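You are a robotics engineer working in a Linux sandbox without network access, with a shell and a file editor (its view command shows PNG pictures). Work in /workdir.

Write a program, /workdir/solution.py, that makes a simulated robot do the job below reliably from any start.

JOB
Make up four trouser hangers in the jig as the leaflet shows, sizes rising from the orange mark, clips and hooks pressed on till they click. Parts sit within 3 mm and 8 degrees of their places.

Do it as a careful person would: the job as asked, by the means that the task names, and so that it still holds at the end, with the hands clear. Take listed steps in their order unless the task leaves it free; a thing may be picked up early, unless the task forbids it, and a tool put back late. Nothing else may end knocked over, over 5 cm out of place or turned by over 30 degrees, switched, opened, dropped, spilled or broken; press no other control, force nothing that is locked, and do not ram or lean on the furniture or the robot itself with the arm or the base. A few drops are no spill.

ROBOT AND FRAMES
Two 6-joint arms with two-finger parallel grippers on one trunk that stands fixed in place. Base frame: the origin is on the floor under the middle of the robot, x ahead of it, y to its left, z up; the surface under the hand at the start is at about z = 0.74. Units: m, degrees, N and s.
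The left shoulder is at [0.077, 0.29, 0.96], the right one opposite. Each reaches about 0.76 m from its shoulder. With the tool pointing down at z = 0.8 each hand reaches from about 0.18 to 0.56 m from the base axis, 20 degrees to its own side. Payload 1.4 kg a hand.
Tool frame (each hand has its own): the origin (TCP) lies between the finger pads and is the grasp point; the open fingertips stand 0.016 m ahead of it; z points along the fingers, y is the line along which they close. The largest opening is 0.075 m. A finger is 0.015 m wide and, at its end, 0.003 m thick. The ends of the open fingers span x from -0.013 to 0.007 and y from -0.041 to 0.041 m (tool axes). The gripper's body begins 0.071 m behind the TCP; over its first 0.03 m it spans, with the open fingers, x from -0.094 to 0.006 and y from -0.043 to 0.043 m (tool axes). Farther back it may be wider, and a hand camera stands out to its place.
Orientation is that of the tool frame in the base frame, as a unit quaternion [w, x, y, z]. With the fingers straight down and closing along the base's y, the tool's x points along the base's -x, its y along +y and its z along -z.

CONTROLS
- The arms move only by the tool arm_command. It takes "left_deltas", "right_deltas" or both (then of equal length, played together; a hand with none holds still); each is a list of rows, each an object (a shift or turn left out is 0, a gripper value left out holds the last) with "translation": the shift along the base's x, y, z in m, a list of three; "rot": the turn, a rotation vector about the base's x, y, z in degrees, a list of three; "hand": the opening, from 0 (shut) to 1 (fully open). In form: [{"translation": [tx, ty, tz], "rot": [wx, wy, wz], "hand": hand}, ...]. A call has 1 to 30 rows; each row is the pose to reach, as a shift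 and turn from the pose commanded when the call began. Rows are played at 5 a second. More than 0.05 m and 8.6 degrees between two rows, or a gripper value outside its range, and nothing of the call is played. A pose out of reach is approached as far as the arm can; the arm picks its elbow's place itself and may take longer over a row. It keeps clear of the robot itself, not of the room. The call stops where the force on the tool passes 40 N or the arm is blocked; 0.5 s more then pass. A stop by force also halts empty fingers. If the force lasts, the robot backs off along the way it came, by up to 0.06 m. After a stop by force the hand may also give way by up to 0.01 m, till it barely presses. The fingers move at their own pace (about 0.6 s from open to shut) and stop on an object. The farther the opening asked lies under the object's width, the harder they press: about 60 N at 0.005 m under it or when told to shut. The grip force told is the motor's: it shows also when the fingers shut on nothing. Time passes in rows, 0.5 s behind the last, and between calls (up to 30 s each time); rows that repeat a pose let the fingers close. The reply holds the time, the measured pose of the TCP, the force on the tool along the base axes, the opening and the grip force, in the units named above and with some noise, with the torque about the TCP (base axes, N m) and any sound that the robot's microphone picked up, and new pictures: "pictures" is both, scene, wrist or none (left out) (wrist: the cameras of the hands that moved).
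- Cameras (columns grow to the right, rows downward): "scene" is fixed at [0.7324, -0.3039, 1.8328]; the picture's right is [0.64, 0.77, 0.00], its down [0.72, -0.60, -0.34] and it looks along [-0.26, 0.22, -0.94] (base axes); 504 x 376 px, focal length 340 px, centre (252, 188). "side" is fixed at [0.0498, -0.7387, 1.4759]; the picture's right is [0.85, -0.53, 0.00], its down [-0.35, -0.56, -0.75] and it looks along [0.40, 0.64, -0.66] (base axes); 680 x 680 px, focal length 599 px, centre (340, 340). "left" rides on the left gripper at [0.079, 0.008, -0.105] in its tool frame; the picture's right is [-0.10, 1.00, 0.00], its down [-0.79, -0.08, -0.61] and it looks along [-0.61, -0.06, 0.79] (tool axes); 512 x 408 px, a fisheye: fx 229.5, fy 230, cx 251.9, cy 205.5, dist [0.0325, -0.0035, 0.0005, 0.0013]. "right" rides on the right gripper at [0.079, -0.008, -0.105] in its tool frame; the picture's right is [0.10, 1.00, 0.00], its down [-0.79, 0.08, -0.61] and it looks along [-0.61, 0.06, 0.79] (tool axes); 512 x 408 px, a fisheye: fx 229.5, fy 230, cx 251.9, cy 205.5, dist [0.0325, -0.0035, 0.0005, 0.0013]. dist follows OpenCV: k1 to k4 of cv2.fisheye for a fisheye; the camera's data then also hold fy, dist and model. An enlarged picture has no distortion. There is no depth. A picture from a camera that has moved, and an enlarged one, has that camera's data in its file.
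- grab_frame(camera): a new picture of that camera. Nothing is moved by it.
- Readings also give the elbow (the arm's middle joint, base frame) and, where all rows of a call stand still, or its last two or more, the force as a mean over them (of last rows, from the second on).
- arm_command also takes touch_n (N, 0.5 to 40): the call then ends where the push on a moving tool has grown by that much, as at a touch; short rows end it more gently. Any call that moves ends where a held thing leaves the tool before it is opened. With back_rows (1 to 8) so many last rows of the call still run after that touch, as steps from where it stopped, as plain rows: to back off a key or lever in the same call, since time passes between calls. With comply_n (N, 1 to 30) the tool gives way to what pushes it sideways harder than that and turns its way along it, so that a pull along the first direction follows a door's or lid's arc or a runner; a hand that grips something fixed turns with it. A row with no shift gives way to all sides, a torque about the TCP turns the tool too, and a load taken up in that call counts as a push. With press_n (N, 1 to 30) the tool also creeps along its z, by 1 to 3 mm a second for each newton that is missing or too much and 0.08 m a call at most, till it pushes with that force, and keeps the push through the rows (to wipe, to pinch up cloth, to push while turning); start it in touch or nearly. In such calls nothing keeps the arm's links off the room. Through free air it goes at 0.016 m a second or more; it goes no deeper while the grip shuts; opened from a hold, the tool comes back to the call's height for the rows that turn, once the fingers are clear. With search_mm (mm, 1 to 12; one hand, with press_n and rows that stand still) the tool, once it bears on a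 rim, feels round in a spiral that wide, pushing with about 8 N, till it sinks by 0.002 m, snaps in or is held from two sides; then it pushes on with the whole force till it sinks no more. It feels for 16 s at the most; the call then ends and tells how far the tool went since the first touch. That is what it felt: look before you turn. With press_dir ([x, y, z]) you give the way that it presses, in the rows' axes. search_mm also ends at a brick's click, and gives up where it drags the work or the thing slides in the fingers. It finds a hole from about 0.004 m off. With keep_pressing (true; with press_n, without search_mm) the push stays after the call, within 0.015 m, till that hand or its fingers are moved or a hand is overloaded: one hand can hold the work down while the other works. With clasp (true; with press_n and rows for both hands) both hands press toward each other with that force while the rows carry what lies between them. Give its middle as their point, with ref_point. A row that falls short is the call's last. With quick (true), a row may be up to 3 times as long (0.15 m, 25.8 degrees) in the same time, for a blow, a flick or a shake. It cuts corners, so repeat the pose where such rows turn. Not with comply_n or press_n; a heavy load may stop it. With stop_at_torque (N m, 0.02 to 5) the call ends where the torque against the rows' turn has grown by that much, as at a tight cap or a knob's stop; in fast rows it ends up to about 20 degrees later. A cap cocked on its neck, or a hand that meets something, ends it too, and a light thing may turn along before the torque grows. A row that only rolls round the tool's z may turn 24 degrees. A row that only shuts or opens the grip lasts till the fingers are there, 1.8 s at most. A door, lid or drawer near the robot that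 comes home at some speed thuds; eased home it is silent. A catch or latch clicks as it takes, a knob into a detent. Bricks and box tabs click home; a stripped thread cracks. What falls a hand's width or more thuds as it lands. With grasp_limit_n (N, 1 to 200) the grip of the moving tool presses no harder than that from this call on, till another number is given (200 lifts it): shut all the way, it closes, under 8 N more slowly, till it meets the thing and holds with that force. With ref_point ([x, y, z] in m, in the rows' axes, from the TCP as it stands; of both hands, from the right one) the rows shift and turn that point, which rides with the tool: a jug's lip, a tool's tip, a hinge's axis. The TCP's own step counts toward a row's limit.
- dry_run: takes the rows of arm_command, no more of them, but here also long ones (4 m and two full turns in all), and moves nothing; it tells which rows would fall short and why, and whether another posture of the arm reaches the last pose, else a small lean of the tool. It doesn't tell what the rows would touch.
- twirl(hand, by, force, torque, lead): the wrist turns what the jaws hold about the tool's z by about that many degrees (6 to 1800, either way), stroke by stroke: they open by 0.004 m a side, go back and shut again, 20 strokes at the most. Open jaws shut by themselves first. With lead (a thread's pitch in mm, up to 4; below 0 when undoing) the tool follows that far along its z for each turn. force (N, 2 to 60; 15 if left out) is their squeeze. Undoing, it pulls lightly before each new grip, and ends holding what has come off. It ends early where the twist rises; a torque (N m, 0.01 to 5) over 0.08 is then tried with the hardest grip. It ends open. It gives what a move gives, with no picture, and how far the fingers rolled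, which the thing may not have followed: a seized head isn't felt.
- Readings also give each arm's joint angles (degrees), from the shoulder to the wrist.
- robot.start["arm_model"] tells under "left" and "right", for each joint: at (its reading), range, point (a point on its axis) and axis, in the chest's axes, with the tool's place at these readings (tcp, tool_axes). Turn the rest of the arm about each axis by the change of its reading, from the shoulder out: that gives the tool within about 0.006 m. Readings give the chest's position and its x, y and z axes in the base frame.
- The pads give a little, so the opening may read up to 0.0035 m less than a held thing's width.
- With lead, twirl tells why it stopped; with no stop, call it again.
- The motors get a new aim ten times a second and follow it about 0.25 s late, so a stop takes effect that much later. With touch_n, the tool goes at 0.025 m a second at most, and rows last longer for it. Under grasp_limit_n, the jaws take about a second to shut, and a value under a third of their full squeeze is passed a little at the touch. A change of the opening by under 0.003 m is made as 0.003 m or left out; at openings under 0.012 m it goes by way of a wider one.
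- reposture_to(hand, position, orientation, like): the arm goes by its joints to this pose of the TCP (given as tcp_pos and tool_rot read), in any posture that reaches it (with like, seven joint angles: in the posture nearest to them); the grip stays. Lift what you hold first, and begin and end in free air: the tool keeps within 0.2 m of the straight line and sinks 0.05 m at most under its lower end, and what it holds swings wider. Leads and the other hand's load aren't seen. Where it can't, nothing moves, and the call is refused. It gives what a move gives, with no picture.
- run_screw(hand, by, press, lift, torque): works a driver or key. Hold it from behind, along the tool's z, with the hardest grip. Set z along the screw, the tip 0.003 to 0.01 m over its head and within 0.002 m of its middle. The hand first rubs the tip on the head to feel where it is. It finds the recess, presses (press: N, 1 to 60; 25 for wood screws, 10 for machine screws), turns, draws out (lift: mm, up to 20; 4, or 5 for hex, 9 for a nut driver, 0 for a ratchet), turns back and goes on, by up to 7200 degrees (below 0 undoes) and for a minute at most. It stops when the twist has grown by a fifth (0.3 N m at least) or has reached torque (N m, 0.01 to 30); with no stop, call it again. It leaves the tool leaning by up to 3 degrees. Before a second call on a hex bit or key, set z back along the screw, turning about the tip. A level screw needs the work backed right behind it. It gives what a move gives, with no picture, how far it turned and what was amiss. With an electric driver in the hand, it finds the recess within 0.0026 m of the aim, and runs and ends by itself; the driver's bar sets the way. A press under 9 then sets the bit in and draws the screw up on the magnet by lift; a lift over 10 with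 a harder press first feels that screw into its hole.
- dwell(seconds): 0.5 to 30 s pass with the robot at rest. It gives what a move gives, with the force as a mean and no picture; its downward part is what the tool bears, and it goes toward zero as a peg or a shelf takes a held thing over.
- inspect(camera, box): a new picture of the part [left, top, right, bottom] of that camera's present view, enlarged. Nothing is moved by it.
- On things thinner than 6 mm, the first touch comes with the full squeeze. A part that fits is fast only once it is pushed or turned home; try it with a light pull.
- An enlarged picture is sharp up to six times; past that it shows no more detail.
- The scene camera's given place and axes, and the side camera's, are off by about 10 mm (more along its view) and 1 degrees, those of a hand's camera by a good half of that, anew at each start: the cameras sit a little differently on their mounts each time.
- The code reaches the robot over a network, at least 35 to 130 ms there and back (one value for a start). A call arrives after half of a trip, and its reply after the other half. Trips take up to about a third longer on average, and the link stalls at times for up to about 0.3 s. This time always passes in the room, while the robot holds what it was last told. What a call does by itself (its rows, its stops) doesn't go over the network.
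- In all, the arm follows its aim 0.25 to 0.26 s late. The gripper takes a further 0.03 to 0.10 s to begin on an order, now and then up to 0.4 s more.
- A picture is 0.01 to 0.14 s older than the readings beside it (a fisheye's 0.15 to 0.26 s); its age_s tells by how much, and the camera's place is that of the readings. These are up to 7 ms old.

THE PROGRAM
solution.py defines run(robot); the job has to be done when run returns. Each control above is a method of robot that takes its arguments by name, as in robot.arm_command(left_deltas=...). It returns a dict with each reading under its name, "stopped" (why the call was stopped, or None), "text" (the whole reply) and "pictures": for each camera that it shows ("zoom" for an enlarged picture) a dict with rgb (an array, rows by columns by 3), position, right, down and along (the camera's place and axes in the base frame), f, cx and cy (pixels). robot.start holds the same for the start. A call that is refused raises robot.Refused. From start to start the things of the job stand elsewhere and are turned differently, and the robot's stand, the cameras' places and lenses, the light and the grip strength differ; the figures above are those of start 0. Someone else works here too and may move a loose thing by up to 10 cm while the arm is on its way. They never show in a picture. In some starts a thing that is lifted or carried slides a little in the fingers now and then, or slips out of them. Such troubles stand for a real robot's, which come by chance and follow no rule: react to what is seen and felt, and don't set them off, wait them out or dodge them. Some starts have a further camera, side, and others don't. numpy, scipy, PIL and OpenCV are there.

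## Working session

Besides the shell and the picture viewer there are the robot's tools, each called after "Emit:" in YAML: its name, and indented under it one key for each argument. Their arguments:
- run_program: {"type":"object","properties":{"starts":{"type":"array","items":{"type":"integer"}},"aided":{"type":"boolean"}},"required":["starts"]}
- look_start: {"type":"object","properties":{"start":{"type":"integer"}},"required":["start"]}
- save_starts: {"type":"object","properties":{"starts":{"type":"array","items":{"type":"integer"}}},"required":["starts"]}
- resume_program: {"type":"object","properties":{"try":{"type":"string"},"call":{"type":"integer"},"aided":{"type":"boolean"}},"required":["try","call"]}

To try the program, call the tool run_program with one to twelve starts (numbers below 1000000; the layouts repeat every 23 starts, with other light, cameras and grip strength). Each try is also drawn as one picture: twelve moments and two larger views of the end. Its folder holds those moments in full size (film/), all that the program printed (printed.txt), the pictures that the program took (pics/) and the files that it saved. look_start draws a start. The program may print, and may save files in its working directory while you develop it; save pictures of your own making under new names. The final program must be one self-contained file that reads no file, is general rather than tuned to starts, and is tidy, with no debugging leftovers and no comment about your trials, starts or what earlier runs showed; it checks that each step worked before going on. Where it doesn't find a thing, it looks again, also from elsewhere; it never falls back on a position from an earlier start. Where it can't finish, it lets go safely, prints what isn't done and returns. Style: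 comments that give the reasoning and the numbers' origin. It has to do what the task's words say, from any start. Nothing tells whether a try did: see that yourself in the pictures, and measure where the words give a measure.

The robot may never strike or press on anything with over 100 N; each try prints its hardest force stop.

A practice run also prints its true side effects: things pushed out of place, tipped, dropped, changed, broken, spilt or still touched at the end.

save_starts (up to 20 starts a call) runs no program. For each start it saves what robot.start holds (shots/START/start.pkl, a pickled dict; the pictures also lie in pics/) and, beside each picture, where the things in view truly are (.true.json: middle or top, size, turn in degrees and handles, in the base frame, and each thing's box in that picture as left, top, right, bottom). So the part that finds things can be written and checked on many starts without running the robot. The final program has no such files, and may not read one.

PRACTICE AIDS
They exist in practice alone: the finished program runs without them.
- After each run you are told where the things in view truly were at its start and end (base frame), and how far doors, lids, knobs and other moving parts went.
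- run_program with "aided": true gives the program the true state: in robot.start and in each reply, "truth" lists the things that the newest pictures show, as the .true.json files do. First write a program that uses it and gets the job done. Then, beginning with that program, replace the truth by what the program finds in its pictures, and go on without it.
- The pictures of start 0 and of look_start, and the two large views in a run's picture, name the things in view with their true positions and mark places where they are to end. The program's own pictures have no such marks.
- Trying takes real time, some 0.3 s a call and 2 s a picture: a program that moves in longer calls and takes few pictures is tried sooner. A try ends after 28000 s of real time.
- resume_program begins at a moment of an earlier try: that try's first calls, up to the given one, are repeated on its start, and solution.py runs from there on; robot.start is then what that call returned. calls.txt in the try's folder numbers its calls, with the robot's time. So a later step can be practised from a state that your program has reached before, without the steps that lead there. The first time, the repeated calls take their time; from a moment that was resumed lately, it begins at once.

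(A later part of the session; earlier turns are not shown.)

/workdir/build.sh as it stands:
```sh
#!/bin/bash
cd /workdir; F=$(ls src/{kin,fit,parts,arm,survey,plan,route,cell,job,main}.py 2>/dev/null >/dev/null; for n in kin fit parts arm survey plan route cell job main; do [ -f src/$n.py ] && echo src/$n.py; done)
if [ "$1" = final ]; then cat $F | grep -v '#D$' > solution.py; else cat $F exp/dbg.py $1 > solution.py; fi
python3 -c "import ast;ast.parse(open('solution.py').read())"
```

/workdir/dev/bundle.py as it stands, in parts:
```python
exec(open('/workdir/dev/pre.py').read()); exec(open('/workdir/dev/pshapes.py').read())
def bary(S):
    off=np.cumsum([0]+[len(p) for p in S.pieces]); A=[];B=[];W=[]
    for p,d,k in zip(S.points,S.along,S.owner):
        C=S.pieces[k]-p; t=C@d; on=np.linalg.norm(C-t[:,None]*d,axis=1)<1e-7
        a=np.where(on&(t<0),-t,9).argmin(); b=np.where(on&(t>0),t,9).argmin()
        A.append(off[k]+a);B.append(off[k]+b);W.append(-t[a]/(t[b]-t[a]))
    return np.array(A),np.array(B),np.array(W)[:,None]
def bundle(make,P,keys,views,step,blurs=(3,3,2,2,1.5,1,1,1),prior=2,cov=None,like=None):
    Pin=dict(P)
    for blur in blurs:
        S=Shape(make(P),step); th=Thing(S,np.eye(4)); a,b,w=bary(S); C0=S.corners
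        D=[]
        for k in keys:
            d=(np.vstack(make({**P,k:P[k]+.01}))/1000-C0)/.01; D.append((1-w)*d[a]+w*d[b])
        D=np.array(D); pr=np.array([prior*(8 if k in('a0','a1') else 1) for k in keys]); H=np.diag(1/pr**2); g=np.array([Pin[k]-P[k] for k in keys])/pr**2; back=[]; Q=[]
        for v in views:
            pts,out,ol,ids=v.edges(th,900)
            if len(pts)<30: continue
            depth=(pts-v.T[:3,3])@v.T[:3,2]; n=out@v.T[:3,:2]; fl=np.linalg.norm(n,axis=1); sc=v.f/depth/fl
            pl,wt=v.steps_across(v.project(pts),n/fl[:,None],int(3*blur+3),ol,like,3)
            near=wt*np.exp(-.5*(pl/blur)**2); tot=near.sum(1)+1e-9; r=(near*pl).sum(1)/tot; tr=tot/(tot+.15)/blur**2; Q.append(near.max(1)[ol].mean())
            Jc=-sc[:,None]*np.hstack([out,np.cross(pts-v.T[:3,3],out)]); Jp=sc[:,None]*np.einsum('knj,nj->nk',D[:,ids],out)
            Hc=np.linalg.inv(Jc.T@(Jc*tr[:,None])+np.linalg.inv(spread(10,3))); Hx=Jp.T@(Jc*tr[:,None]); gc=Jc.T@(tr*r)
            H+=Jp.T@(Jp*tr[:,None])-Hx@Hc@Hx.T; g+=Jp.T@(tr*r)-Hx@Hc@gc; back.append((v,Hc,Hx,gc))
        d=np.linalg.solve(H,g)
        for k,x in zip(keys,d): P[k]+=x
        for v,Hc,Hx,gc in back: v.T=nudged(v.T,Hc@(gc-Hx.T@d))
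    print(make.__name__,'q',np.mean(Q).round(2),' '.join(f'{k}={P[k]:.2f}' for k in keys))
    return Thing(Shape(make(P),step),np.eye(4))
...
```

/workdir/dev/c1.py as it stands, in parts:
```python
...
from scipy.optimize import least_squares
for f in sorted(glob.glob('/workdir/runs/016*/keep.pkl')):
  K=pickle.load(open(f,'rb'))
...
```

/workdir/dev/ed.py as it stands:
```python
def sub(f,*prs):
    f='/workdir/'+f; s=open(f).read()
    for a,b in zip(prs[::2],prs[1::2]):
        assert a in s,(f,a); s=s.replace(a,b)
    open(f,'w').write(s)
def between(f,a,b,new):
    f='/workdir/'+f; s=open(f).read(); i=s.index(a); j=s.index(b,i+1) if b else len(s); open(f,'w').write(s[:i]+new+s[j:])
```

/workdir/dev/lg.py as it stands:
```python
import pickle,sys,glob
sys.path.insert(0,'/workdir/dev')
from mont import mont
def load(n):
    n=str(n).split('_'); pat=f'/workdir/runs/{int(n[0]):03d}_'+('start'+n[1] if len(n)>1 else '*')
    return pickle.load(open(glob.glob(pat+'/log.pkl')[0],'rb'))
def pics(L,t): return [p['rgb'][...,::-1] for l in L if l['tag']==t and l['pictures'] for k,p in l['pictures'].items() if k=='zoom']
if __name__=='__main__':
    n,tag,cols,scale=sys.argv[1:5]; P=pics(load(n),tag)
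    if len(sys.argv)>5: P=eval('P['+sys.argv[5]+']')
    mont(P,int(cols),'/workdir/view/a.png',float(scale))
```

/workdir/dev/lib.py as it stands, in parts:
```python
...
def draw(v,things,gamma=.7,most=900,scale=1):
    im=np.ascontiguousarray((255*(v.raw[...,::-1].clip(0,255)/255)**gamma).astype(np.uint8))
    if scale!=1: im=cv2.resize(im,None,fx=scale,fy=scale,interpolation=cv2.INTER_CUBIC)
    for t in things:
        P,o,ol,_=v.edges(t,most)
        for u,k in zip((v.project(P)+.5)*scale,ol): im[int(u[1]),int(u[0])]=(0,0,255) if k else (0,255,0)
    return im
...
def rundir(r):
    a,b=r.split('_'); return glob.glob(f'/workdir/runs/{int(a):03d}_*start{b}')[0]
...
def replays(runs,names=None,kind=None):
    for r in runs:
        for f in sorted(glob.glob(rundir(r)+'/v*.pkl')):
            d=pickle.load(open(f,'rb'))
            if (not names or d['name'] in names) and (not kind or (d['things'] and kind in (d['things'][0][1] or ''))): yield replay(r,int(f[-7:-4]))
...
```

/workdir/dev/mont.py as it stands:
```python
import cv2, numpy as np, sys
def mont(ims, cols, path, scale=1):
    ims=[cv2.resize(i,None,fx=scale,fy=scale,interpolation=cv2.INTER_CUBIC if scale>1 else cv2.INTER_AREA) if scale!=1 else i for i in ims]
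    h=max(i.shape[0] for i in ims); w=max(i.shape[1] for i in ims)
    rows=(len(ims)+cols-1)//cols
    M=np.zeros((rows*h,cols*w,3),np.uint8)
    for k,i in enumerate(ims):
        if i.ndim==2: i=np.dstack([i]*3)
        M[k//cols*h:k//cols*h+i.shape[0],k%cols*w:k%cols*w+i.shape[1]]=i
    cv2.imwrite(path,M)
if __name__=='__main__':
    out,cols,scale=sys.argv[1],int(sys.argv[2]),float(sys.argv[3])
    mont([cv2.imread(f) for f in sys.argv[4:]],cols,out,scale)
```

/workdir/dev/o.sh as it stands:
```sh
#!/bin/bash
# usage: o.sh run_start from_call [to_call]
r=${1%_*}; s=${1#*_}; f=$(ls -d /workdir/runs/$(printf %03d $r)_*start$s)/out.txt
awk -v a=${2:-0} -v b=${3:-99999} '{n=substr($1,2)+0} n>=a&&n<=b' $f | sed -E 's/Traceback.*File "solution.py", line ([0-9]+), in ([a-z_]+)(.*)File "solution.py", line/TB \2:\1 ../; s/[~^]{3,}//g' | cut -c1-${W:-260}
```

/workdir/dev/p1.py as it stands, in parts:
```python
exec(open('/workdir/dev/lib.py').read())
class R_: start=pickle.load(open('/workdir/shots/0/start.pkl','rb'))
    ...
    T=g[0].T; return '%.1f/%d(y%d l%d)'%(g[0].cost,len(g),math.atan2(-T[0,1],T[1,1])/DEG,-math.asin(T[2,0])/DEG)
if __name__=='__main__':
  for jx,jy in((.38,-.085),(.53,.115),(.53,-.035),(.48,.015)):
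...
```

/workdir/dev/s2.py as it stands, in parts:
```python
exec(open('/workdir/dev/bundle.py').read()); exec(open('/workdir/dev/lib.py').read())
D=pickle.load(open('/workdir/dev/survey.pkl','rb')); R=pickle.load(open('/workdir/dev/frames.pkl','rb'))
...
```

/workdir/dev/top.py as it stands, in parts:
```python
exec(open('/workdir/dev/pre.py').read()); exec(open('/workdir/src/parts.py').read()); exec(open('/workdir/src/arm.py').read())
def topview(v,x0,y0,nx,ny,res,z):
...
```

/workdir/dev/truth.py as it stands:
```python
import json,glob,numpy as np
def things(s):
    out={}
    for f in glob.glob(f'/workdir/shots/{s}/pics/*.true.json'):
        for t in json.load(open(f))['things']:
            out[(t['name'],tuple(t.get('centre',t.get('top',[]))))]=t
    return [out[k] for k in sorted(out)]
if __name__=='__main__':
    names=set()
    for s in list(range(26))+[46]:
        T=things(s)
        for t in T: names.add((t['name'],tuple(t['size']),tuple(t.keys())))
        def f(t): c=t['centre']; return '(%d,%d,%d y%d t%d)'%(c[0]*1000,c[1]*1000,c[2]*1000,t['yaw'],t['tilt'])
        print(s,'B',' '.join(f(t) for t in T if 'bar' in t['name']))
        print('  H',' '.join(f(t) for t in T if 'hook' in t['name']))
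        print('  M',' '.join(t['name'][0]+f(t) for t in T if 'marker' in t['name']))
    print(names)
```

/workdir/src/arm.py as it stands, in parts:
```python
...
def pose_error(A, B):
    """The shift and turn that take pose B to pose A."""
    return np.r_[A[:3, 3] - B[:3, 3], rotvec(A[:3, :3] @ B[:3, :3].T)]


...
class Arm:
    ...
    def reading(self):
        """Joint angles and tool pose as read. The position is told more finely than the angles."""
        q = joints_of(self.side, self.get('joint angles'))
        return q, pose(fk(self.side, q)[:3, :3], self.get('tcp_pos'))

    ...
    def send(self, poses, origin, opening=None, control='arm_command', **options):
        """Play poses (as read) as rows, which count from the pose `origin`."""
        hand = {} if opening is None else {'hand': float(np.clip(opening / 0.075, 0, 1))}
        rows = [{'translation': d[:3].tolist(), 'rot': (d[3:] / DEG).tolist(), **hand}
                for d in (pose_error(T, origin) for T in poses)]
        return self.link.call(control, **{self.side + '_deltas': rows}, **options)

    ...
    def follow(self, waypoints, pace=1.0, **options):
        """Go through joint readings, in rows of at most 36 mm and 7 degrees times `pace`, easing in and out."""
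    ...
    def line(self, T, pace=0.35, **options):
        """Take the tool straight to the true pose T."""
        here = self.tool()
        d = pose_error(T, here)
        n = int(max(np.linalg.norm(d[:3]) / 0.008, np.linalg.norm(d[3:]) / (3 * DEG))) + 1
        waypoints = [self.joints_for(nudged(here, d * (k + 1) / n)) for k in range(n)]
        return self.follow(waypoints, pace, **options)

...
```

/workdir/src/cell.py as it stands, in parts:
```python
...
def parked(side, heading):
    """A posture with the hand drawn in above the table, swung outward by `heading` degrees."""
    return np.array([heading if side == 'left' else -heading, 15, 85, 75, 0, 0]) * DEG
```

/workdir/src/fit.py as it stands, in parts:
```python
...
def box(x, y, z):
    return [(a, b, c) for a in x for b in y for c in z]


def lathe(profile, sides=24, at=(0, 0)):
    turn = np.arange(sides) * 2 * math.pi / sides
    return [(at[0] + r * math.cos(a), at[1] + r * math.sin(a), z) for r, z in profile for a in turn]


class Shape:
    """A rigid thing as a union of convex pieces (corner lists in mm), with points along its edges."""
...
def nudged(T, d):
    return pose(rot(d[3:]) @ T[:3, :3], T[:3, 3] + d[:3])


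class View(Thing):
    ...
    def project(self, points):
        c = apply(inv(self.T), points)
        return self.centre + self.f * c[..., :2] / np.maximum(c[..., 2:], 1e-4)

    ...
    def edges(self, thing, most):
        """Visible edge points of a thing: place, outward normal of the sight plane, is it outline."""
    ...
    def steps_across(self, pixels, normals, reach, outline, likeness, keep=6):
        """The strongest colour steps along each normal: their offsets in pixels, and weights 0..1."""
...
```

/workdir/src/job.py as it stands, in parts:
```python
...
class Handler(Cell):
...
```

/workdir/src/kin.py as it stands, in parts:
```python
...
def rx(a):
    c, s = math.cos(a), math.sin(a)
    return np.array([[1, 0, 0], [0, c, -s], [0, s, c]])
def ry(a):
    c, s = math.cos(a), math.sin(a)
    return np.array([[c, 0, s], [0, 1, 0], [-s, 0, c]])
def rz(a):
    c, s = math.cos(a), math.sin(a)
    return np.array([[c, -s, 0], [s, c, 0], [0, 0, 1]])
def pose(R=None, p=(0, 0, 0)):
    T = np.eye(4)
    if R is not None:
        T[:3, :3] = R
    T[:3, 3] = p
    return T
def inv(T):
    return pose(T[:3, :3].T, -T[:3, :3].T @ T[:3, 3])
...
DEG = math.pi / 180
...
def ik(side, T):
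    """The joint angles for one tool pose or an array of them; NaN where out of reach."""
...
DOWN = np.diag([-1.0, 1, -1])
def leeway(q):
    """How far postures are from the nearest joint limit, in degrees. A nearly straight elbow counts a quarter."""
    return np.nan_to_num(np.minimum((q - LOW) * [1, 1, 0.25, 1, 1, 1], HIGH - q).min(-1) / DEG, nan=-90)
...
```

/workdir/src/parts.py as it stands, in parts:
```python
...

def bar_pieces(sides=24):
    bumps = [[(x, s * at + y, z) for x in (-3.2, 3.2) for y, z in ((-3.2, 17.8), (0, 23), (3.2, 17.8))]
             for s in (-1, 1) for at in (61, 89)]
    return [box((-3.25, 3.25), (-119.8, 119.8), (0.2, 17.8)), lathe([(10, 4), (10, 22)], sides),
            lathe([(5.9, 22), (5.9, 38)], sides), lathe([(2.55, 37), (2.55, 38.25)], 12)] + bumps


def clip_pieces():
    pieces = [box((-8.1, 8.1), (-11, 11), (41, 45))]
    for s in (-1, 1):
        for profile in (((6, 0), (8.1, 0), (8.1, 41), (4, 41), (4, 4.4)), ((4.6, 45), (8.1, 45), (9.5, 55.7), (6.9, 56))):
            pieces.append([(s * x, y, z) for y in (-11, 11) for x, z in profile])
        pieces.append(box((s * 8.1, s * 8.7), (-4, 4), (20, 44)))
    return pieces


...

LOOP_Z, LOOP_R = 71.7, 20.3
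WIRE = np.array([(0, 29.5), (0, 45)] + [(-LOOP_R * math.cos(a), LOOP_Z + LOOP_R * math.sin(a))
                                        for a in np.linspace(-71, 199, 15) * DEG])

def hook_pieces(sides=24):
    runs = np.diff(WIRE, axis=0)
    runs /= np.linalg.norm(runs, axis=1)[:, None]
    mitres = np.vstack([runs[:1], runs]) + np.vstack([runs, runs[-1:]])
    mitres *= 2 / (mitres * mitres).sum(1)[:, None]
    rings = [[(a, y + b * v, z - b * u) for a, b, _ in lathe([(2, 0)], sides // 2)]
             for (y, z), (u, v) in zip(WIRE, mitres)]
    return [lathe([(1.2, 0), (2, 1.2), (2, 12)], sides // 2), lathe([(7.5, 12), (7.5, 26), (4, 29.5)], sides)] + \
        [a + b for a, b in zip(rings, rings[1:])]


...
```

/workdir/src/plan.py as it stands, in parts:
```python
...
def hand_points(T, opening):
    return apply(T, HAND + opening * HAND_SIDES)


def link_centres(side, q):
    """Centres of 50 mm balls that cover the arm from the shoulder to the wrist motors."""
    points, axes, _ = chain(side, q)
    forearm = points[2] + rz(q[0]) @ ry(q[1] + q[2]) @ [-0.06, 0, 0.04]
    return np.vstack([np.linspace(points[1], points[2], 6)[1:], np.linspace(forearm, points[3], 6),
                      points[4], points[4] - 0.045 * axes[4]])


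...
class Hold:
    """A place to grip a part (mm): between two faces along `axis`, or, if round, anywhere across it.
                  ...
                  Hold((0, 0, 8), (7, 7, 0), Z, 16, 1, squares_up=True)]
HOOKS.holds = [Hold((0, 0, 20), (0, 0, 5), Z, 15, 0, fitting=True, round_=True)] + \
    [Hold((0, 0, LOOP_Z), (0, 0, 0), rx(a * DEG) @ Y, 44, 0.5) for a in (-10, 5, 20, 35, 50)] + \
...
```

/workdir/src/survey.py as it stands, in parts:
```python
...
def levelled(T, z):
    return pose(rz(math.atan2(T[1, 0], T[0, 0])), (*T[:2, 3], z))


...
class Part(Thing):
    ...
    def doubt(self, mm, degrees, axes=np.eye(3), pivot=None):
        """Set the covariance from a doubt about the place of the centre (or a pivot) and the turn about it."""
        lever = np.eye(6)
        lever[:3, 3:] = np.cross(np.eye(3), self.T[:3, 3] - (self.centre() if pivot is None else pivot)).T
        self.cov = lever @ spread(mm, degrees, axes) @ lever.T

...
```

View /workdir/view/a.png

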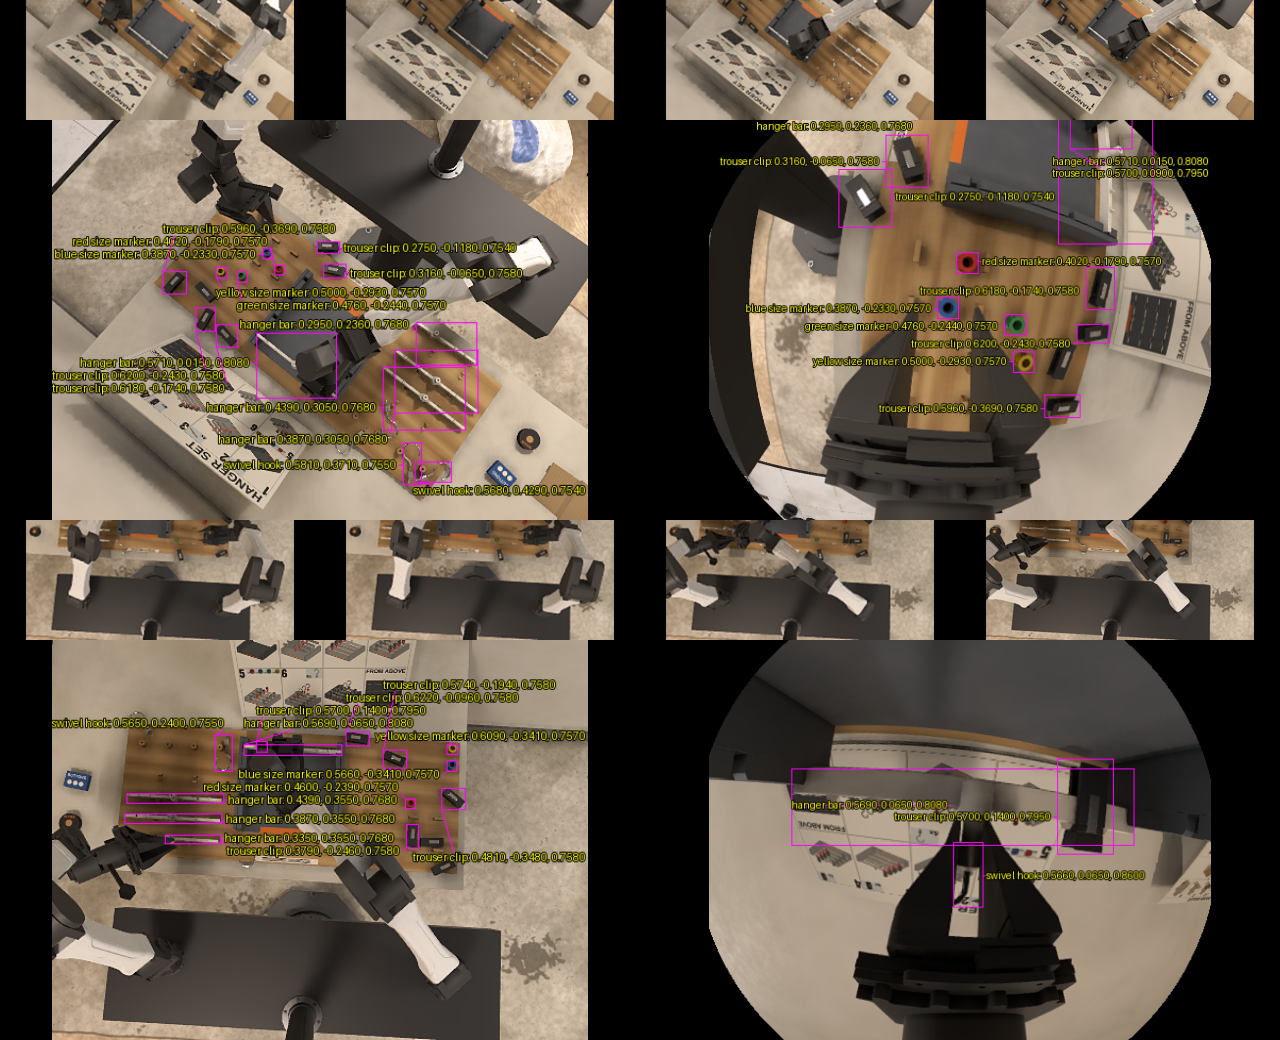

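```bash
cd /workdir && cat > dev/b2.py <<'E'
exec(open('/workdir/dev/lib.py').read())
src=open('/workdir/dev/bundle.py').read(); exec(src[src.index('def bary'):src.index('def bundle')])
def bundle(make,P,keys,views,step,blurs=(4,3,3,2,2,1.5,1.5,1.5),prior=2,fuzz=0):
    Pin=dict(P)
    for blur0 in blurs:
        S=Shape(make(P),step); a,b,w=bary(S); C0=S.corners
        D=[]
        for k in keys:
            d=(np.vstack(make({**P,k:P[k]+.01}))/1000-C0)/.01; D.append((1-w)*d[a]+w*d[b])
        D=np.array(D); pr=np.array([prior*(8 if k in('a0','a1') else 1) for k in keys]); H=np.diag(1/pr**2); g=np.array([Pin[k]-P[k] for k in keys])/pr**2; back=[]; Q=[]
        for v in views:
            th=v.th; th.shape=S
            pts,out,ol,ids=v.edges(th,900)
            if len(pts)<30: continue
            depth=(pts-v.T[:3,3])@v.T[:3,2]; n=out@v.T[:3,:2]; fl=np.linalg.norm(n,axis=1); sc=v.f/depth/fl; blur=blur0*max(1,np.median(sc)/4)
            pl,wt=v.steps_across(v.project(pts),n/fl[:,None],int(3*blur+3),ol,None,3)
            near=wt*np.exp(-.5*(pl/blur)**2); tot=near.sum(1)+1e-9; r=(near*pl).sum(1)/tot; tr=tot/(tot+.15)/blur**2*.2; Q.append(near.max(1)[ol].mean())
            Jc=sc[:,None]*np.hstack([out,np.cross(pts-th.T[:3,3],out)]); Jp=sc[:,None]*np.einsum('knj,nj->nk',D[:,ids],out@th.T[:3,:3])
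            W=np.linalg.inv(v.pcov); Hc=np.linalg.inv(Jc.T@(Jc*tr[:,None])+W); Hx=Jp.T@(Jc*tr[:,None]); gc=Jc.T@(tr*r)+W@pose_error(v.pT,th.T)
            H+=Jp.T@(Jp*tr[:,None])-Hx@Hc@Hx.T; g+=Jp.T@(tr*r)-Hx@Hc@gc; back.append((v,Hc,Hx,gc))
        d=np.linalg.solve(H,g)
        for k,x in zip(keys,d): P[k]+=x
        for v,Hc,Hx,gc in back: v.th.T=nudged(v.th.T,Hc@(gc-Hx.T@d))
    sd=np.sqrt(np.diag(np.linalg.inv(H)))
    print(make.__name__,len(views),'q',np.mean(Q).round(2),' '.join(f'{k}={P[k]:.2f}({s:.2f})' for k,s in zip(keys,sd)))
def hook(p):
    globals().update(p)
    path=np.array([(0,k2),(0,st)]+[(ly-lr*math.cos(a),lz+lr*math.sin(a)) for a in np.linspace(a0,a1,15)*DEG])
    d=np.diff(path,axis=0); d/=np.linalg.norm(d,axis=1)[:,None]; d=np.vstack([d[:1],d])+np.vstack([d,d[-1:]]); d*=2/(d*d).sum(1)[:,None]
    rings=[[(wr*math.cos(a),y+wr*math.sin(a)*v,z-wr*math.sin(a)*u) for a in np.arange(12)*30*DEG] for (y,z),(u,v) in zip(path,d)]
    return [lathe([(tr_,z0),(pr_,z0+ch),(pr_,14)],12),lathe([(7.5,14),(7.5,k1),(kr2,k2)])]+[a+b for a,b in zip(rings,rings[1:])]
def bar(p):
    globals().update(p)
    bumps=[[(x,s*at+y,z) for x in(-bw,bw) for y,z in((-bb,bt),(0,bh),(bb,bt))] for s in(-1,1) for at in(b1,b2)]
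    return [box((-th_,th_),(-120,120),(b0,bt)),lathe([(hr,h0),(hr,h1)]),lathe([(nr,h1),(nr,38)]),lathe([(hole,37),(hole,38.25)],12)]+bumps
if __name__=='__main__':
    R=['18_%d'%s for s in(3,8,11,12,14)]; V=[]
    for v in replays(R,None,'hook'):
        if v.name=='peek' and not v.id.endswith('44'): continue
        v.th=v.things[0]; v.th.T=v.th.T@pose(None,(0,0,-.002)); v.th.doubt(1.5,3); v.pT,v.pcov=v.th.T,v.th.cov; V.append(v)
    P=dict(k2=31.5,st=47,lr=20.3,lz=72.5,ly=0,a0=-65,a1=200,wr=2,tr_=1.4,z0=0,ch=1,pr_=2.2,k1=28,kr2=4)
    bundle(hook,P,list(P),V,1.)
    mont([draw(v,[v.th]) for v in V if v.id in('18_12:37','18_12:39','18_8:44','18_11:39','18_8:38','18_11:37')],3,'/workdir/view/a.png',.9)
    V=[]
    for v in replays(R,('exam','pre','target'),'bar'):
        v.th=t=v.things[0]
        if t.T[2,2]>.9: t.T=levelled(t.T,t.T[2,3]); t.doubt(1.5,(.3,.3,1)); v.pT,v.pcov=t.T,t.cov; V.append(v)
    P=dict(bw=3.2,bb=3.2,bt=17.8,bh=23,b1=61,b2=89,th_=3.25,b0=.2,hr=10,h0=4,h1=22,nr=5.9,hole=2.55)
    bundle(bar,P,list(P),V,1.,blurs=(3,2,2,1.5,1.5,1,1))
E
python3 dev/b2.py
```

```text
Traceback (most recent call last):
  File "/workdir/dev/b2.py", line 42, in <module>
    bundle(hook,P,list(P),V,1.)
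    ~~~~~~^^^^^^^^^^^^^^^^^^^^^
  File "/workdir/dev/b2.py", line 16, in bundle
    pl,wt=v.steps_across(v.project(pts),n/fl[:,None],int(3*blur+3),ol,None,3)
          ~~~~~~~~~~~~~~^^^^^^^^^^^^^^^^^^^^^^^^^^^^^^^^^^^^^^^^^^^^^^^^^^^^^
  File "fit.py", line 154, in steps_across
  File "fit.py", line 154, in <genexpr>
  File "fit.py", line 122, in sample
cv2.error: OpenCV(4.12.0) /io/opencv/modules/imgproc/src/imgwarp.cpp:1713: error: (-215:Assertion failed) dst.cols < SHRT_MAX && dst.rows < SHRT_MAX && src.cols < SHRT_MAX && src.rows < SHRT_MAX in function 'remap'
```

View /workdir/view/a.png

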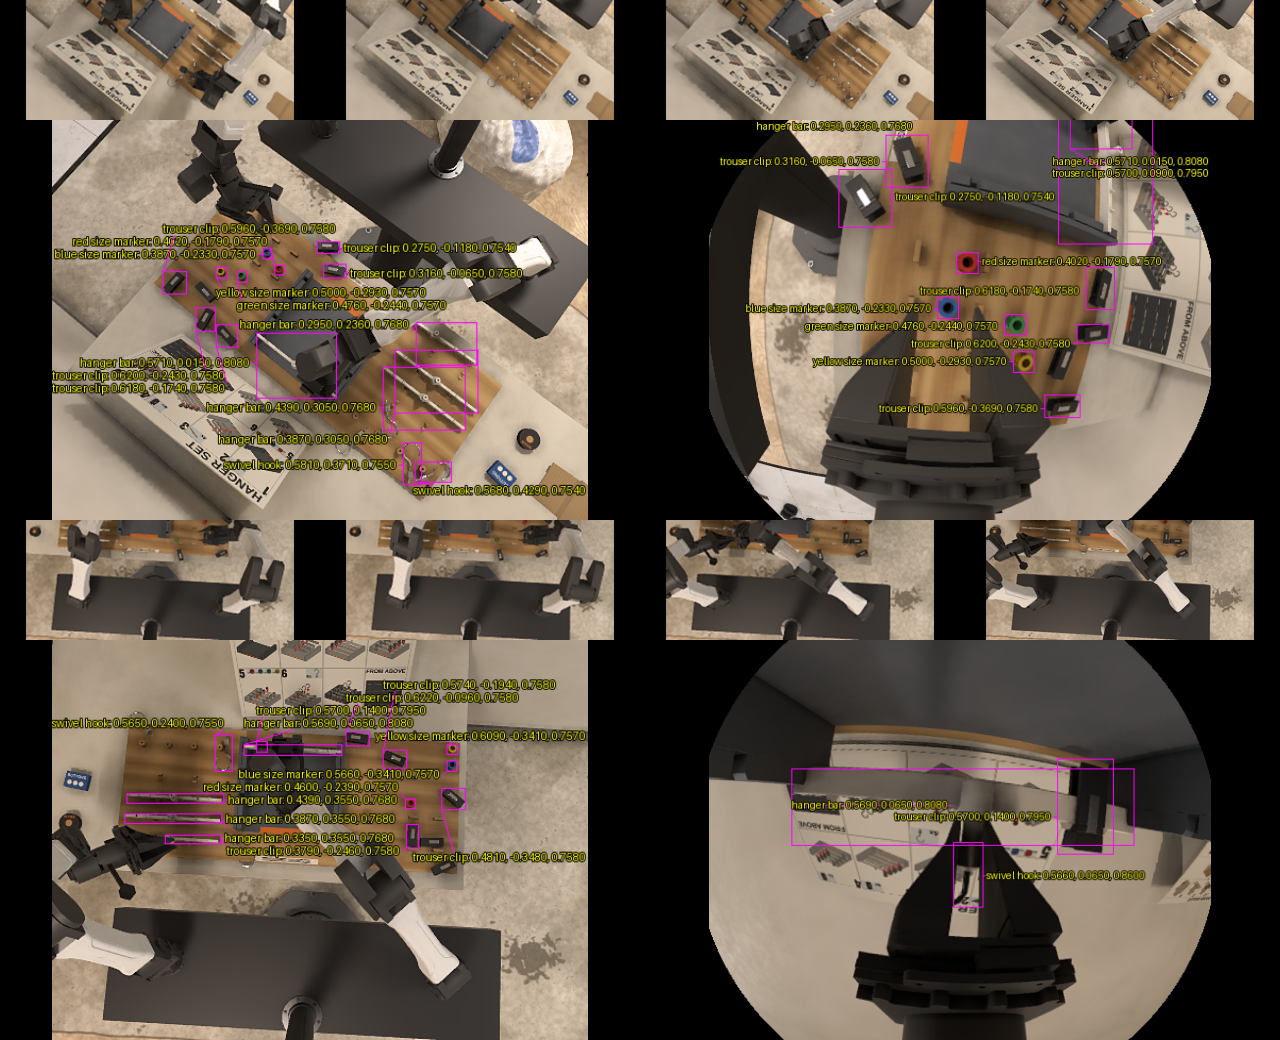

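```bash
cd /workdir && rm -f view/a.png && sed -i 's|np.median(sc)/4)|np.median(sc)/4000)|' dev/b2.py && python3 dev/b2.py 2>&1 | tail -5
```

```text
hook 37 q 0.62 k2=30.37(0.13) st=46.01(0.18) lr=20.39(0.04) lz=73.05(0.12) ly=0.06(0.10) a0=-71.13(0.55) a1=199.88(0.35) wr=1.50(0.01) tr_=1.32(0.17) z0=-0.24(0.10) ch=1.43(0.67) pr_=1.77(0.04) k1=27.37(0.07) kr2=3.82(0.27)
bar 17 q 0.75 bw=3.77(0.05) bb=3.68(0.13) bt=17.36(0.07) bh=22.41(0.14) b1=60.32(0.11) b2=89.16(0.14) th_=3.56(0.02) b0=1.03(0.10) hr=10.06(0.04) h0=3.67(0.13) h1=21.03(0.10) nr=5.89(0.04) hole=2.43(0.10)
```

View /workdir/view/a.png

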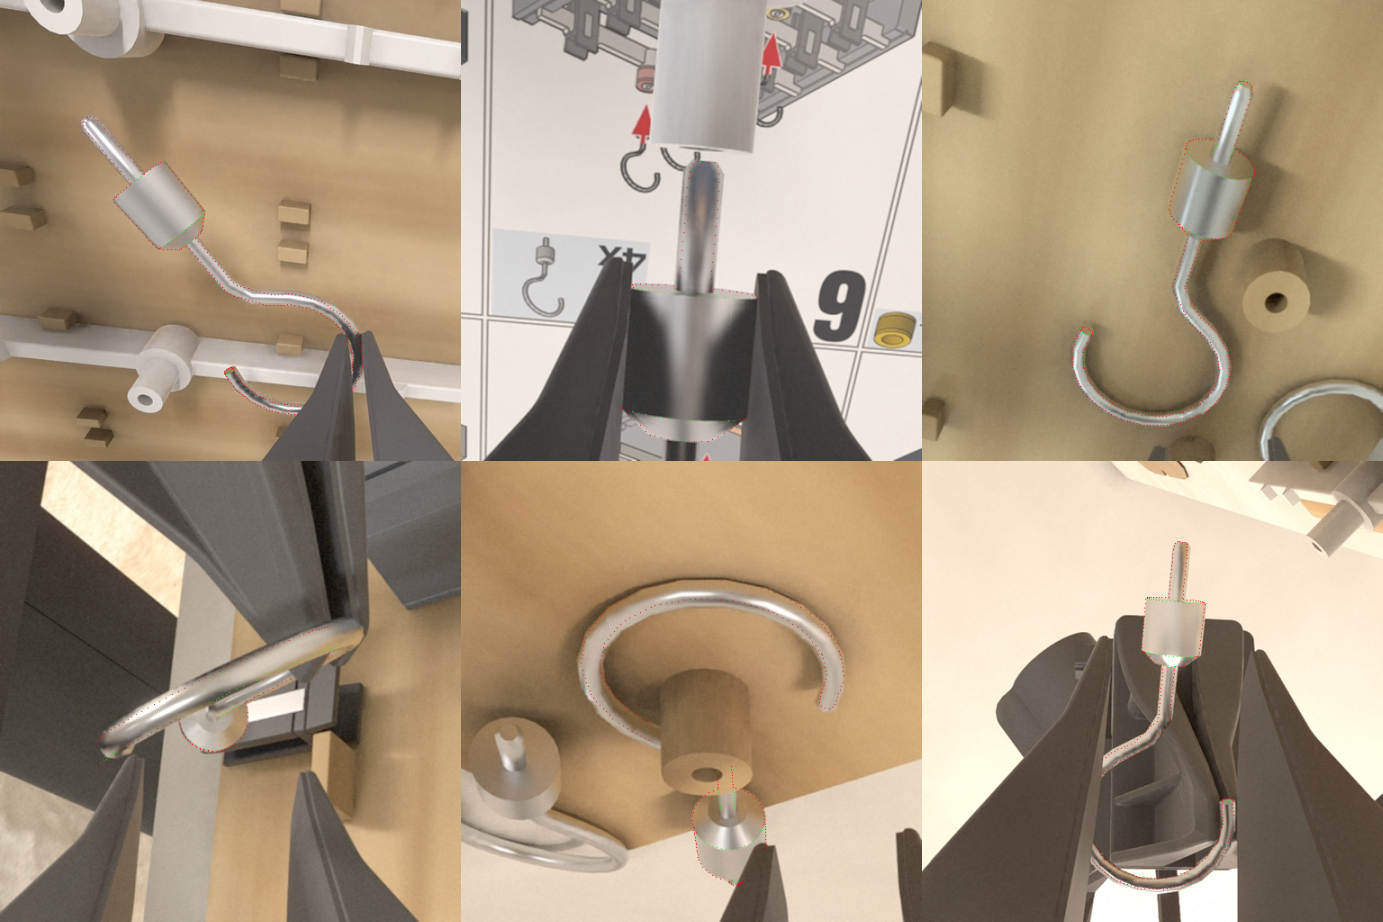

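```bash
cd /workdir && cat > dev/b3.py <<'E'
__name__='x'; exec(open('/workdir/dev/b2.py').read())
def bar2(p):
    globals().update(p)
    bumps=[[(x,s*at+y,z) for x in(-bw,bw) for y,z in((-bb,bt),(0,bh),(bb,bt))] for s in(-1,1) for at in(b1,b2)]
    prof=[(s*(th_-rr+rr*math.cos(a)),y,z+u*rr*math.sin(a)) for s in(-1,1) for y in(-120,120) for z,u in((b0+rr,-1),(bt-rr,1)) for a in np.arange(4)*30*DEG]
    return [prof,lathe([(hr,h0),(hr,h1)]),lathe([(nr,h1),(nr,38)]),lathe([(hole,37),(hole,38.25)],12)]+bumps
R=['18_%d'%s for s in(3,8,11,12,14)]; V=[]
for v in replays(R,('exam','pre','target'),'bar'):
    v.th=t=v.things[0]
    if t.T[2,2]>.9: t.T=levelled(t.T,t.T[2,3]); t.doubt(1.5,(.3,.3,1)); v.pT,v.pcov=t.T,t.cov; V.append(v)
P=dict(bw=3.5,bb=3.2,bt=18,bh=23,b1=61,b2=89,th_=3.5,b0=0,hr=10,h0=4,h1=22,nr=5.9,hole=2.55,rr=1.3)
bundle(bar2,P,list(P),V,1.,blurs=(3,2,2,1.5,1.5,1,1))
mont([draw(v,[v.th],gamma=1.3) for v in V if v.id in('18_12:30','18_11:43','18_14:15')],3,'/workdir/view/a.png',1)
E
rm -f view/a.png; python3 dev/b3.py 2>&1 | tail -3
```

```text
bar2 17 q 0.76 bw=3.87(0.05) bb=3.27(0.10) bt=17.83(0.09) bh=22.36(0.14) b1=60.41(0.10) b2=89.25(0.13) th_=3.48(0.04) b0=0.55(0.12) hr=10.06(0.04) h0=3.66(0.13) h1=21.01(0.10) nr=5.88(0.04) hole=2.44(0.10) rr=0.64(0.15)
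```

View /workdir/view/a.png

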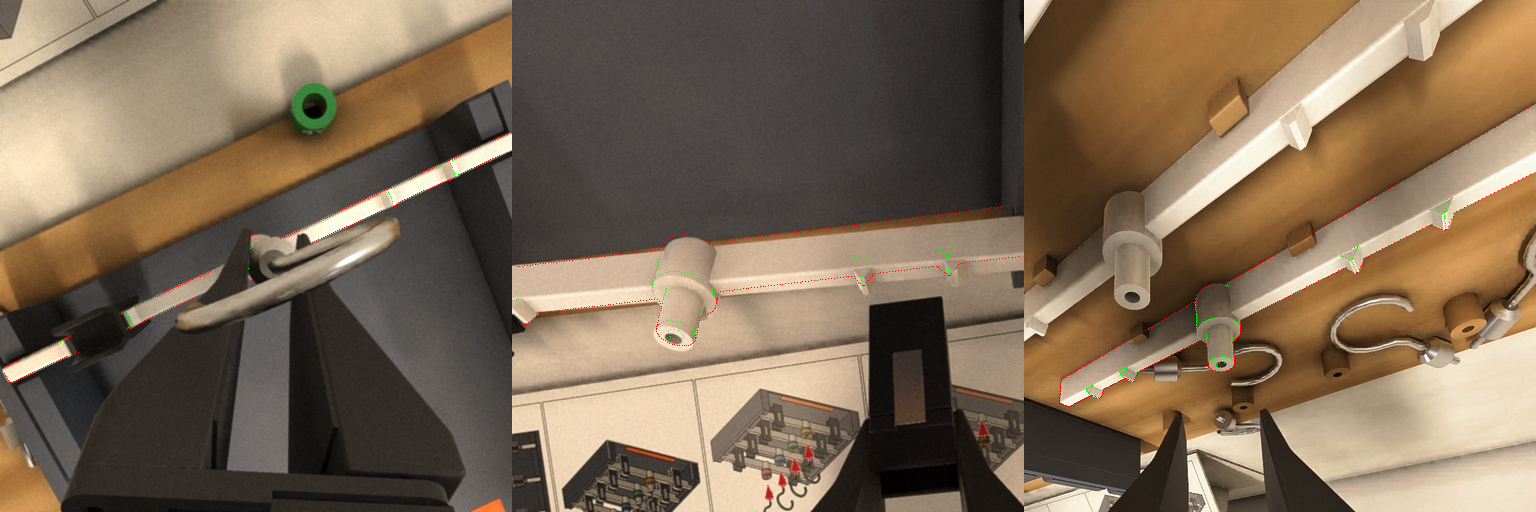

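```bash
cd /workdir && python3 - <<'E'
exec(open('dev/ed.py').read())
between('src/parts.py','def bar_pieces','def clip_pieces','''def bar_pieces(sides=24):
    bumps = [[(x, s * at + y, z) for x in (-3.6, 3.6) for y, z in ((-3.5, 17.5), (0, 22.5), (3.5, 17.5))]
             for s in (-1, 1) for at in (60.5, 89.5)]
    return [box((-3.45, 3.45), (-119.8, 119.8), (0.7, 17.5)), lathe([(10, 3.7), (10, 21.1)], sides),
            lathe([(5.9, 21.1), (5.9, 38)], sides), lathe([(2.5, 37), (2.5, 38.25)], 12)] + bumps


''')
sub('src/parts.py',"LOOP_Z, LOOP_R = 71.7, 20.3","LOOP_Z, LOOP_R = 72.7, 20.3","[(0, 29.5), (0, 45)]","[(0, 30.3), (0, 45.9)]","np.linspace(-71, 199, 15)","np.linspace(-71, 200, 15)",
"lathe([(2, 0)], sides // 2)]","lathe([(1.6, 0)], sides // 2)]",
"[lathe([(1.2, 0), (2, 1.2), (2, 12)], sides // 2), lathe([(7.5, 12), (7.5, 26), (4, 29.5)], sides)]","[lathe([(1.3, 0), (2, 1.2), (2, 14)], sides // 2), lathe([(7.5, 14), (7.5, 27.3), (3.8, 30.3)], sides)]")
sub('src/plan.py',"Hold((0, 0, 20), (0, 0, 5), Z, 15","Hold((0, 0, 22), (0, 0, 4), Z, 15")
E
grep -h "would meet" runs/017_start7/out.txt | cut -c1-330 | awk 'NR%25==1' | head -5; W=140 dev/o.sh 18_12 55 75 | tail -9
cat > exp/g1.py <<'E'
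def main(robot):
    c=Handler(robot); dice=np.random.default_rng(int(abs(robot.start['left_tcp_pos'][0])*1e5))
    for a in c.arms: a.follow([parked(a.side,80)])
    for a in c.arms:
        a.follow([parked(a.side,0)+np.array([0,15,0,-15,0,0])*DEG],opening=.035); n=0; s=1 if a.side=='left' else -1
        while n<150:
            R=rz(dice.uniform(-180,180)*DEG)@ry(-dice.uniform(-35,70)*DEG)@rx(dice.normal()*6*DEG)@DOWN
            y,z=s*dice.uniform(-.15,.55),dice.choice([.76,.76,.8,.86,.95])
            Ts=np.array([pose(R,(x,y,z)) for x in [.36]+list(np.arange(.32,.09,-.008))])
            ok=leeway(ik(a.side,Ts))>1
            if not ok[:8].all(): continue
            Ts=Ts[:np.argmin(ok) if not ok.all() else 30]; n+=1
            try: t=a.send(Ts,a.reading()[1],control='dry_run')['text']
            except robot.Refused as e: t='REF '+str(e)
            KEEP.append((a.side,Ts,t))
        a.follow([parked(a.side,80)])
E
./build.sh exp/g1.py
```

```text
c113 p28 ! ['left hand would fall short: row 1, 2 (row 1: the arm would meet the other arm; short by 0.021 m and 4.0 degrees; no clear posture reaches the last pose from here; it does with the tool turned by [-27.0, 14.0, 2.0] degrees about the base axes)']
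c140 p28 ! ["right hand would fall short: row 1, 2 (row 1: the arm would meet the robot's body; short by 0.005 m and 6.0 degrees; no clear posture reaches the last pose from here; it does with the tool turned by [0.0, 15.0, -1.0] degrees about the base axes)"]
c174 p28 ! ["right hand would fall short: row 1, 2 (row 1: the arm would meet the robot's body; short by 0.004 m and 5.0 degrees; no clear posture reaches the last pose from here; it does with the tool turned by [-11.0, 10.0, -4.0] degrees about the base axes)"]
c55 p15 route fit 0.4 left hold[ 0. 0. 32.] w12 yaw-14 lean29 tilt0
c57 p15 pre left 0.57 [0.5 2.1 0.6] [-0.4 -1.8 0.2]
c61 p16 closed 0.0101 0.012 42.2 [ 0.8 -0.3 0. -0.2 -0.2 0. ] [2.7, -0.4, 2.3]
c63 p16 held left 0.29 [0. 0. 0.] [0. 0. 0.]
c63 p17 step fit 0.1 left hold[ 0. 0. 32.] w12 yaw-14 lean29 tilt0
c65 p17 jig left 0.73 [-0.4 0.2 0.5 0. 0.3 -0.1] 1
c66 p18 held left 0.42 [-0.1 0.1 0.6] [-0.3 -1.4 0. ]
c71 p19 ! ["stopped in row 3 (left hand): the force on the tool changed by as much as was asked; the commanded pose now lies on the row's li
c75 p19 examine hook [1.07, 1.07] [ 2.5 1.5 -1.3]
```

Emit:
run_program:
  starts: [7,0]

```text
start 7: the program ran to its end; ended at 53 s after 306 calls; force stops 0; side effects: none; picture: runs/019_start7/film.png
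truly, at the start (base frame, m): hanger bar middle [0.235, 0.205, 0.768], turned -90.0 degrees; yellow size marker middle [0.468, -0.387, 0.757], turned -118.0 degrees; hanger bar middle [0.287, 0.205, 0.768], turned -90.0 degrees; green size marker middle [0.401, -0.275, 0.757], turned -13.0 degrees; hanger bar middle [0.339, 0.205, 0.768], turned -90.0 degrees; blue size marker middle [0.522, -0.361, 0.757], turned 99.0 degrees; hanger bar middle [0.391, 0.205, 0.768], turned -90.0 degrees; red size marker middle [0.196, -0.283, 0.757], turned 154.0 degrees; trouser clip middle [0.198, -0.052, 0.757], turned -82.0 degrees; trouser clip middle [0.181, -0.355, 0.755], turned -41.0 degrees; swivel hook middle [0.53, -0.011, 0.752], turned 41.0 degrees; trouser clip middle [0.54, -0.172, 0.755], turned -45.0 degrees; trouser clip middle [0.43, -0.488, 0.758], turned -59.0 degrees; swivel hook middle [0.538, 0.288, 0.749], turned -33.0 degrees; trouser clip middle [0.324, -0.493, 0.758], turned 54.0 degrees; trouser clip middle [0.547, -0.258, 0.749], turned 172.0 degrees
truly, at the end (base frame, m): hanger bar middle [0.235, 0.205, 0.768], turned -90.0 degrees; yellow size marker middle [0.468, -0.387, 0.757], turned -118.0 degrees; hanger bar middle [0.287, 0.205, 0.768], turned -90.0 degrees; green size marker middle [0.401, -0.275, 0.757], turned -13.0 degrees; hanger bar middle [0.339, 0.205, 0.768], turned -90.0 degrees; blue size marker middle [0.522, -0.361, 0.757], turned 99.0 degrees; hanger bar middle [0.391, 0.205, 0.768], turned -90.0 degrees; red size marker middle [0.196, -0.283, 0.757], turned 154.0 degrees; trouser clip middle [0.198, -0.052, 0.757], turned -82.0 degrees; trouser clip middle [0.181, -0.355, 0.755], turned -41.0 degrees; swivel hook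 middle [0.53, -0.011, 0.752], turned 41.0 degrees; trouser clip middle [0.54, -0.172, 0.755], turned -45.0 degrees; trouser clip middle [0.43, -0.488, 0.758], turned -59.0 degrees; swivel hook middle [0.538, 0.288, 0.749], turned -33.0 degrees; trouser clip middle [0.324, -0.493, 0.758], turned 54.0 degrees; trouser clip middle [0.547, -0.258, 0.749], turned 172.0 degrees

start 0: the program ran to its end; ended at 39 s after 306 calls; force stops 0; side effects: none; picture: runs/019_start0/film.png
truly, at the start (base frame, m): hanger bar middle [0.385, 0.255, 0.768], turned -90.0 degrees; yellow size marker middle [0.651, -0.236, 0.757], turned 93.0 degrees; hanger bar middle [0.437, 0.255, 0.768], turned -90.0 degrees; green size marker middle [0.318, -0.187, 0.75], turned 100.0 degrees; hanger bar middle [0.489, 0.255, 0.768], turned -90.0 degrees; blue size marker middle [0.564, -0.311, 0.757], turned -67.0 degrees; hanger bar middle [0.348, 0.313, 0.768], turned 91.0 degrees; red size marker middle [0.679, -0.193, 0.757], turned -35.0 degrees; trouser clip middle [0.53, -0.216, 0.758], turned -116.0 degrees; trouser clip middle [0.651, -0.463, 0.757], turned -43.0 degrees; swivel hook middle [0.609, 0.203, 0.755], turned -144.0 degrees; trouser clip middle [0.331, -0.029, 0.755], turned 53.0 degrees; trouser clip middle [0.52, -0.341, 0.758], turned -49.0 degrees; swivel hook middle [0.349, 0.099, 0.755], turned -13.0 degrees; trouser clip middle [0.417, -0.46, 0.757], turned -170.0 degrees; trouser clip middle [0.439, -0.319, 0.758], turned 173.0 degrees
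truly, at the end (base frame, m): hanger bar middle [0.385, 0.255, 0.768], turned -90.0 degrees; yellow size marker middle [0.651, -0.236, 0.757], turned 93.0 degrees; hanger bar middle [0.437, 0.255, 0.768], turned -90.0 degrees; green size marker middle [0.318, -0.187, 0.75], turned 100.0 degrees; hanger bar middle [0.489, 0.255, 0.768], turned -90.0 degrees; blue size marker middle [0.564, -0.311, 0.757], turned -67.0 degrees; hanger bar middle [0.348, 0.313, 0.768], turned 91.0 degrees; red size marker middle [0.679, -0.193, 0.757], turned -35.0 degrees; trouser clip middle [0.53, -0.216, 0.758], turned -116.0 degrees; trouser clip middle [0.651, -0.463, 0.757], turned -43.0 degrees; swivel hook middle [0.609, 0.203, 0.755], turned -144.0 degrees; trouser clip middle [0.331, -0.029, 0.755], turned 53.0 degrees; trouser clip middle [0.52, -0.341, 0.758], turned -49.0 degrees; swivel hook middle [0.349, 0.099, 0.755], turned -13.0 degrees; trouser clip middle [0.417, -0.46, 0.757], turned -170.0 degrees; trouser clip middle [0.439, -0.319, 0.758], turned 173.0 degrees
```

```bash
cd /workdir && cat > dev/g1.py <<'E'
exec(open('/workdir/dev/lib.py').read()); import re,collections
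D=[]; why=collections.Counter()
for r in('19_7','19_0'):
    for side,Ts,t in pickle.load(open(rundir(r)+'/keep.pkl','rb')):
        m=re.search(r'\(row (\d+): ([^;]*);',t); why[m.group(2) if m else t[:40]]+=1
        k=int(m.group(1))-1 if m else len(Ts)
        D.append((r,side,Ts,k,bool(m and 'body' in m.group(2))))
if __name__=='__main__':
  print(why)
  rows=[]
  for r,side,Ts,k,hit in D:
    if hit and k>0:
        P=hand_points(Ts[k],.035); i=P[:,0].argmin(); B=link_centres(side,ik(side,Ts[k]))[8:]
        rows.append((r=='19_0',*P[i],B[:,0].min(),Ts[k][0,3]))
  rows=np.array(rows)
  im=np.full((600,1300,3),255,np.uint8)
  for r,side,Ts,k,hit in D:
    if k>0:
        P=hand_points(Ts[k if hit else k-1],.035); p=P[P[:,0].argmin()]
        col=((0,0,255) if r=='19_0' else (0,140,255)) if hit else (0,160,0)
        cv2.circle(im,(int(abs(p[1])*1000),int(500-p[0]*2000)),3,col,-1); cv2.circle(im,(int(700+(p[2]-.72)*1300),int(500-p[0]*2000)),3,col,-1)
  for x in np.arange(0,.25,.05): cv2.line(im,(0,int(500-x*2000)),(1300,int(500-x*2000)),(200,200,200)); cv2.putText(im,'%.2f'%x,(640,int(500-x*2000)),0,.5,(0,0,0))
  cv2.imwrite('/workdir/view/a.png',im)
E
rm -f view/a.png; python3 dev/g1.py
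```

```text
Counter({"the arm would meet the robot's body": 479, 'every row is in reach': 121})
```

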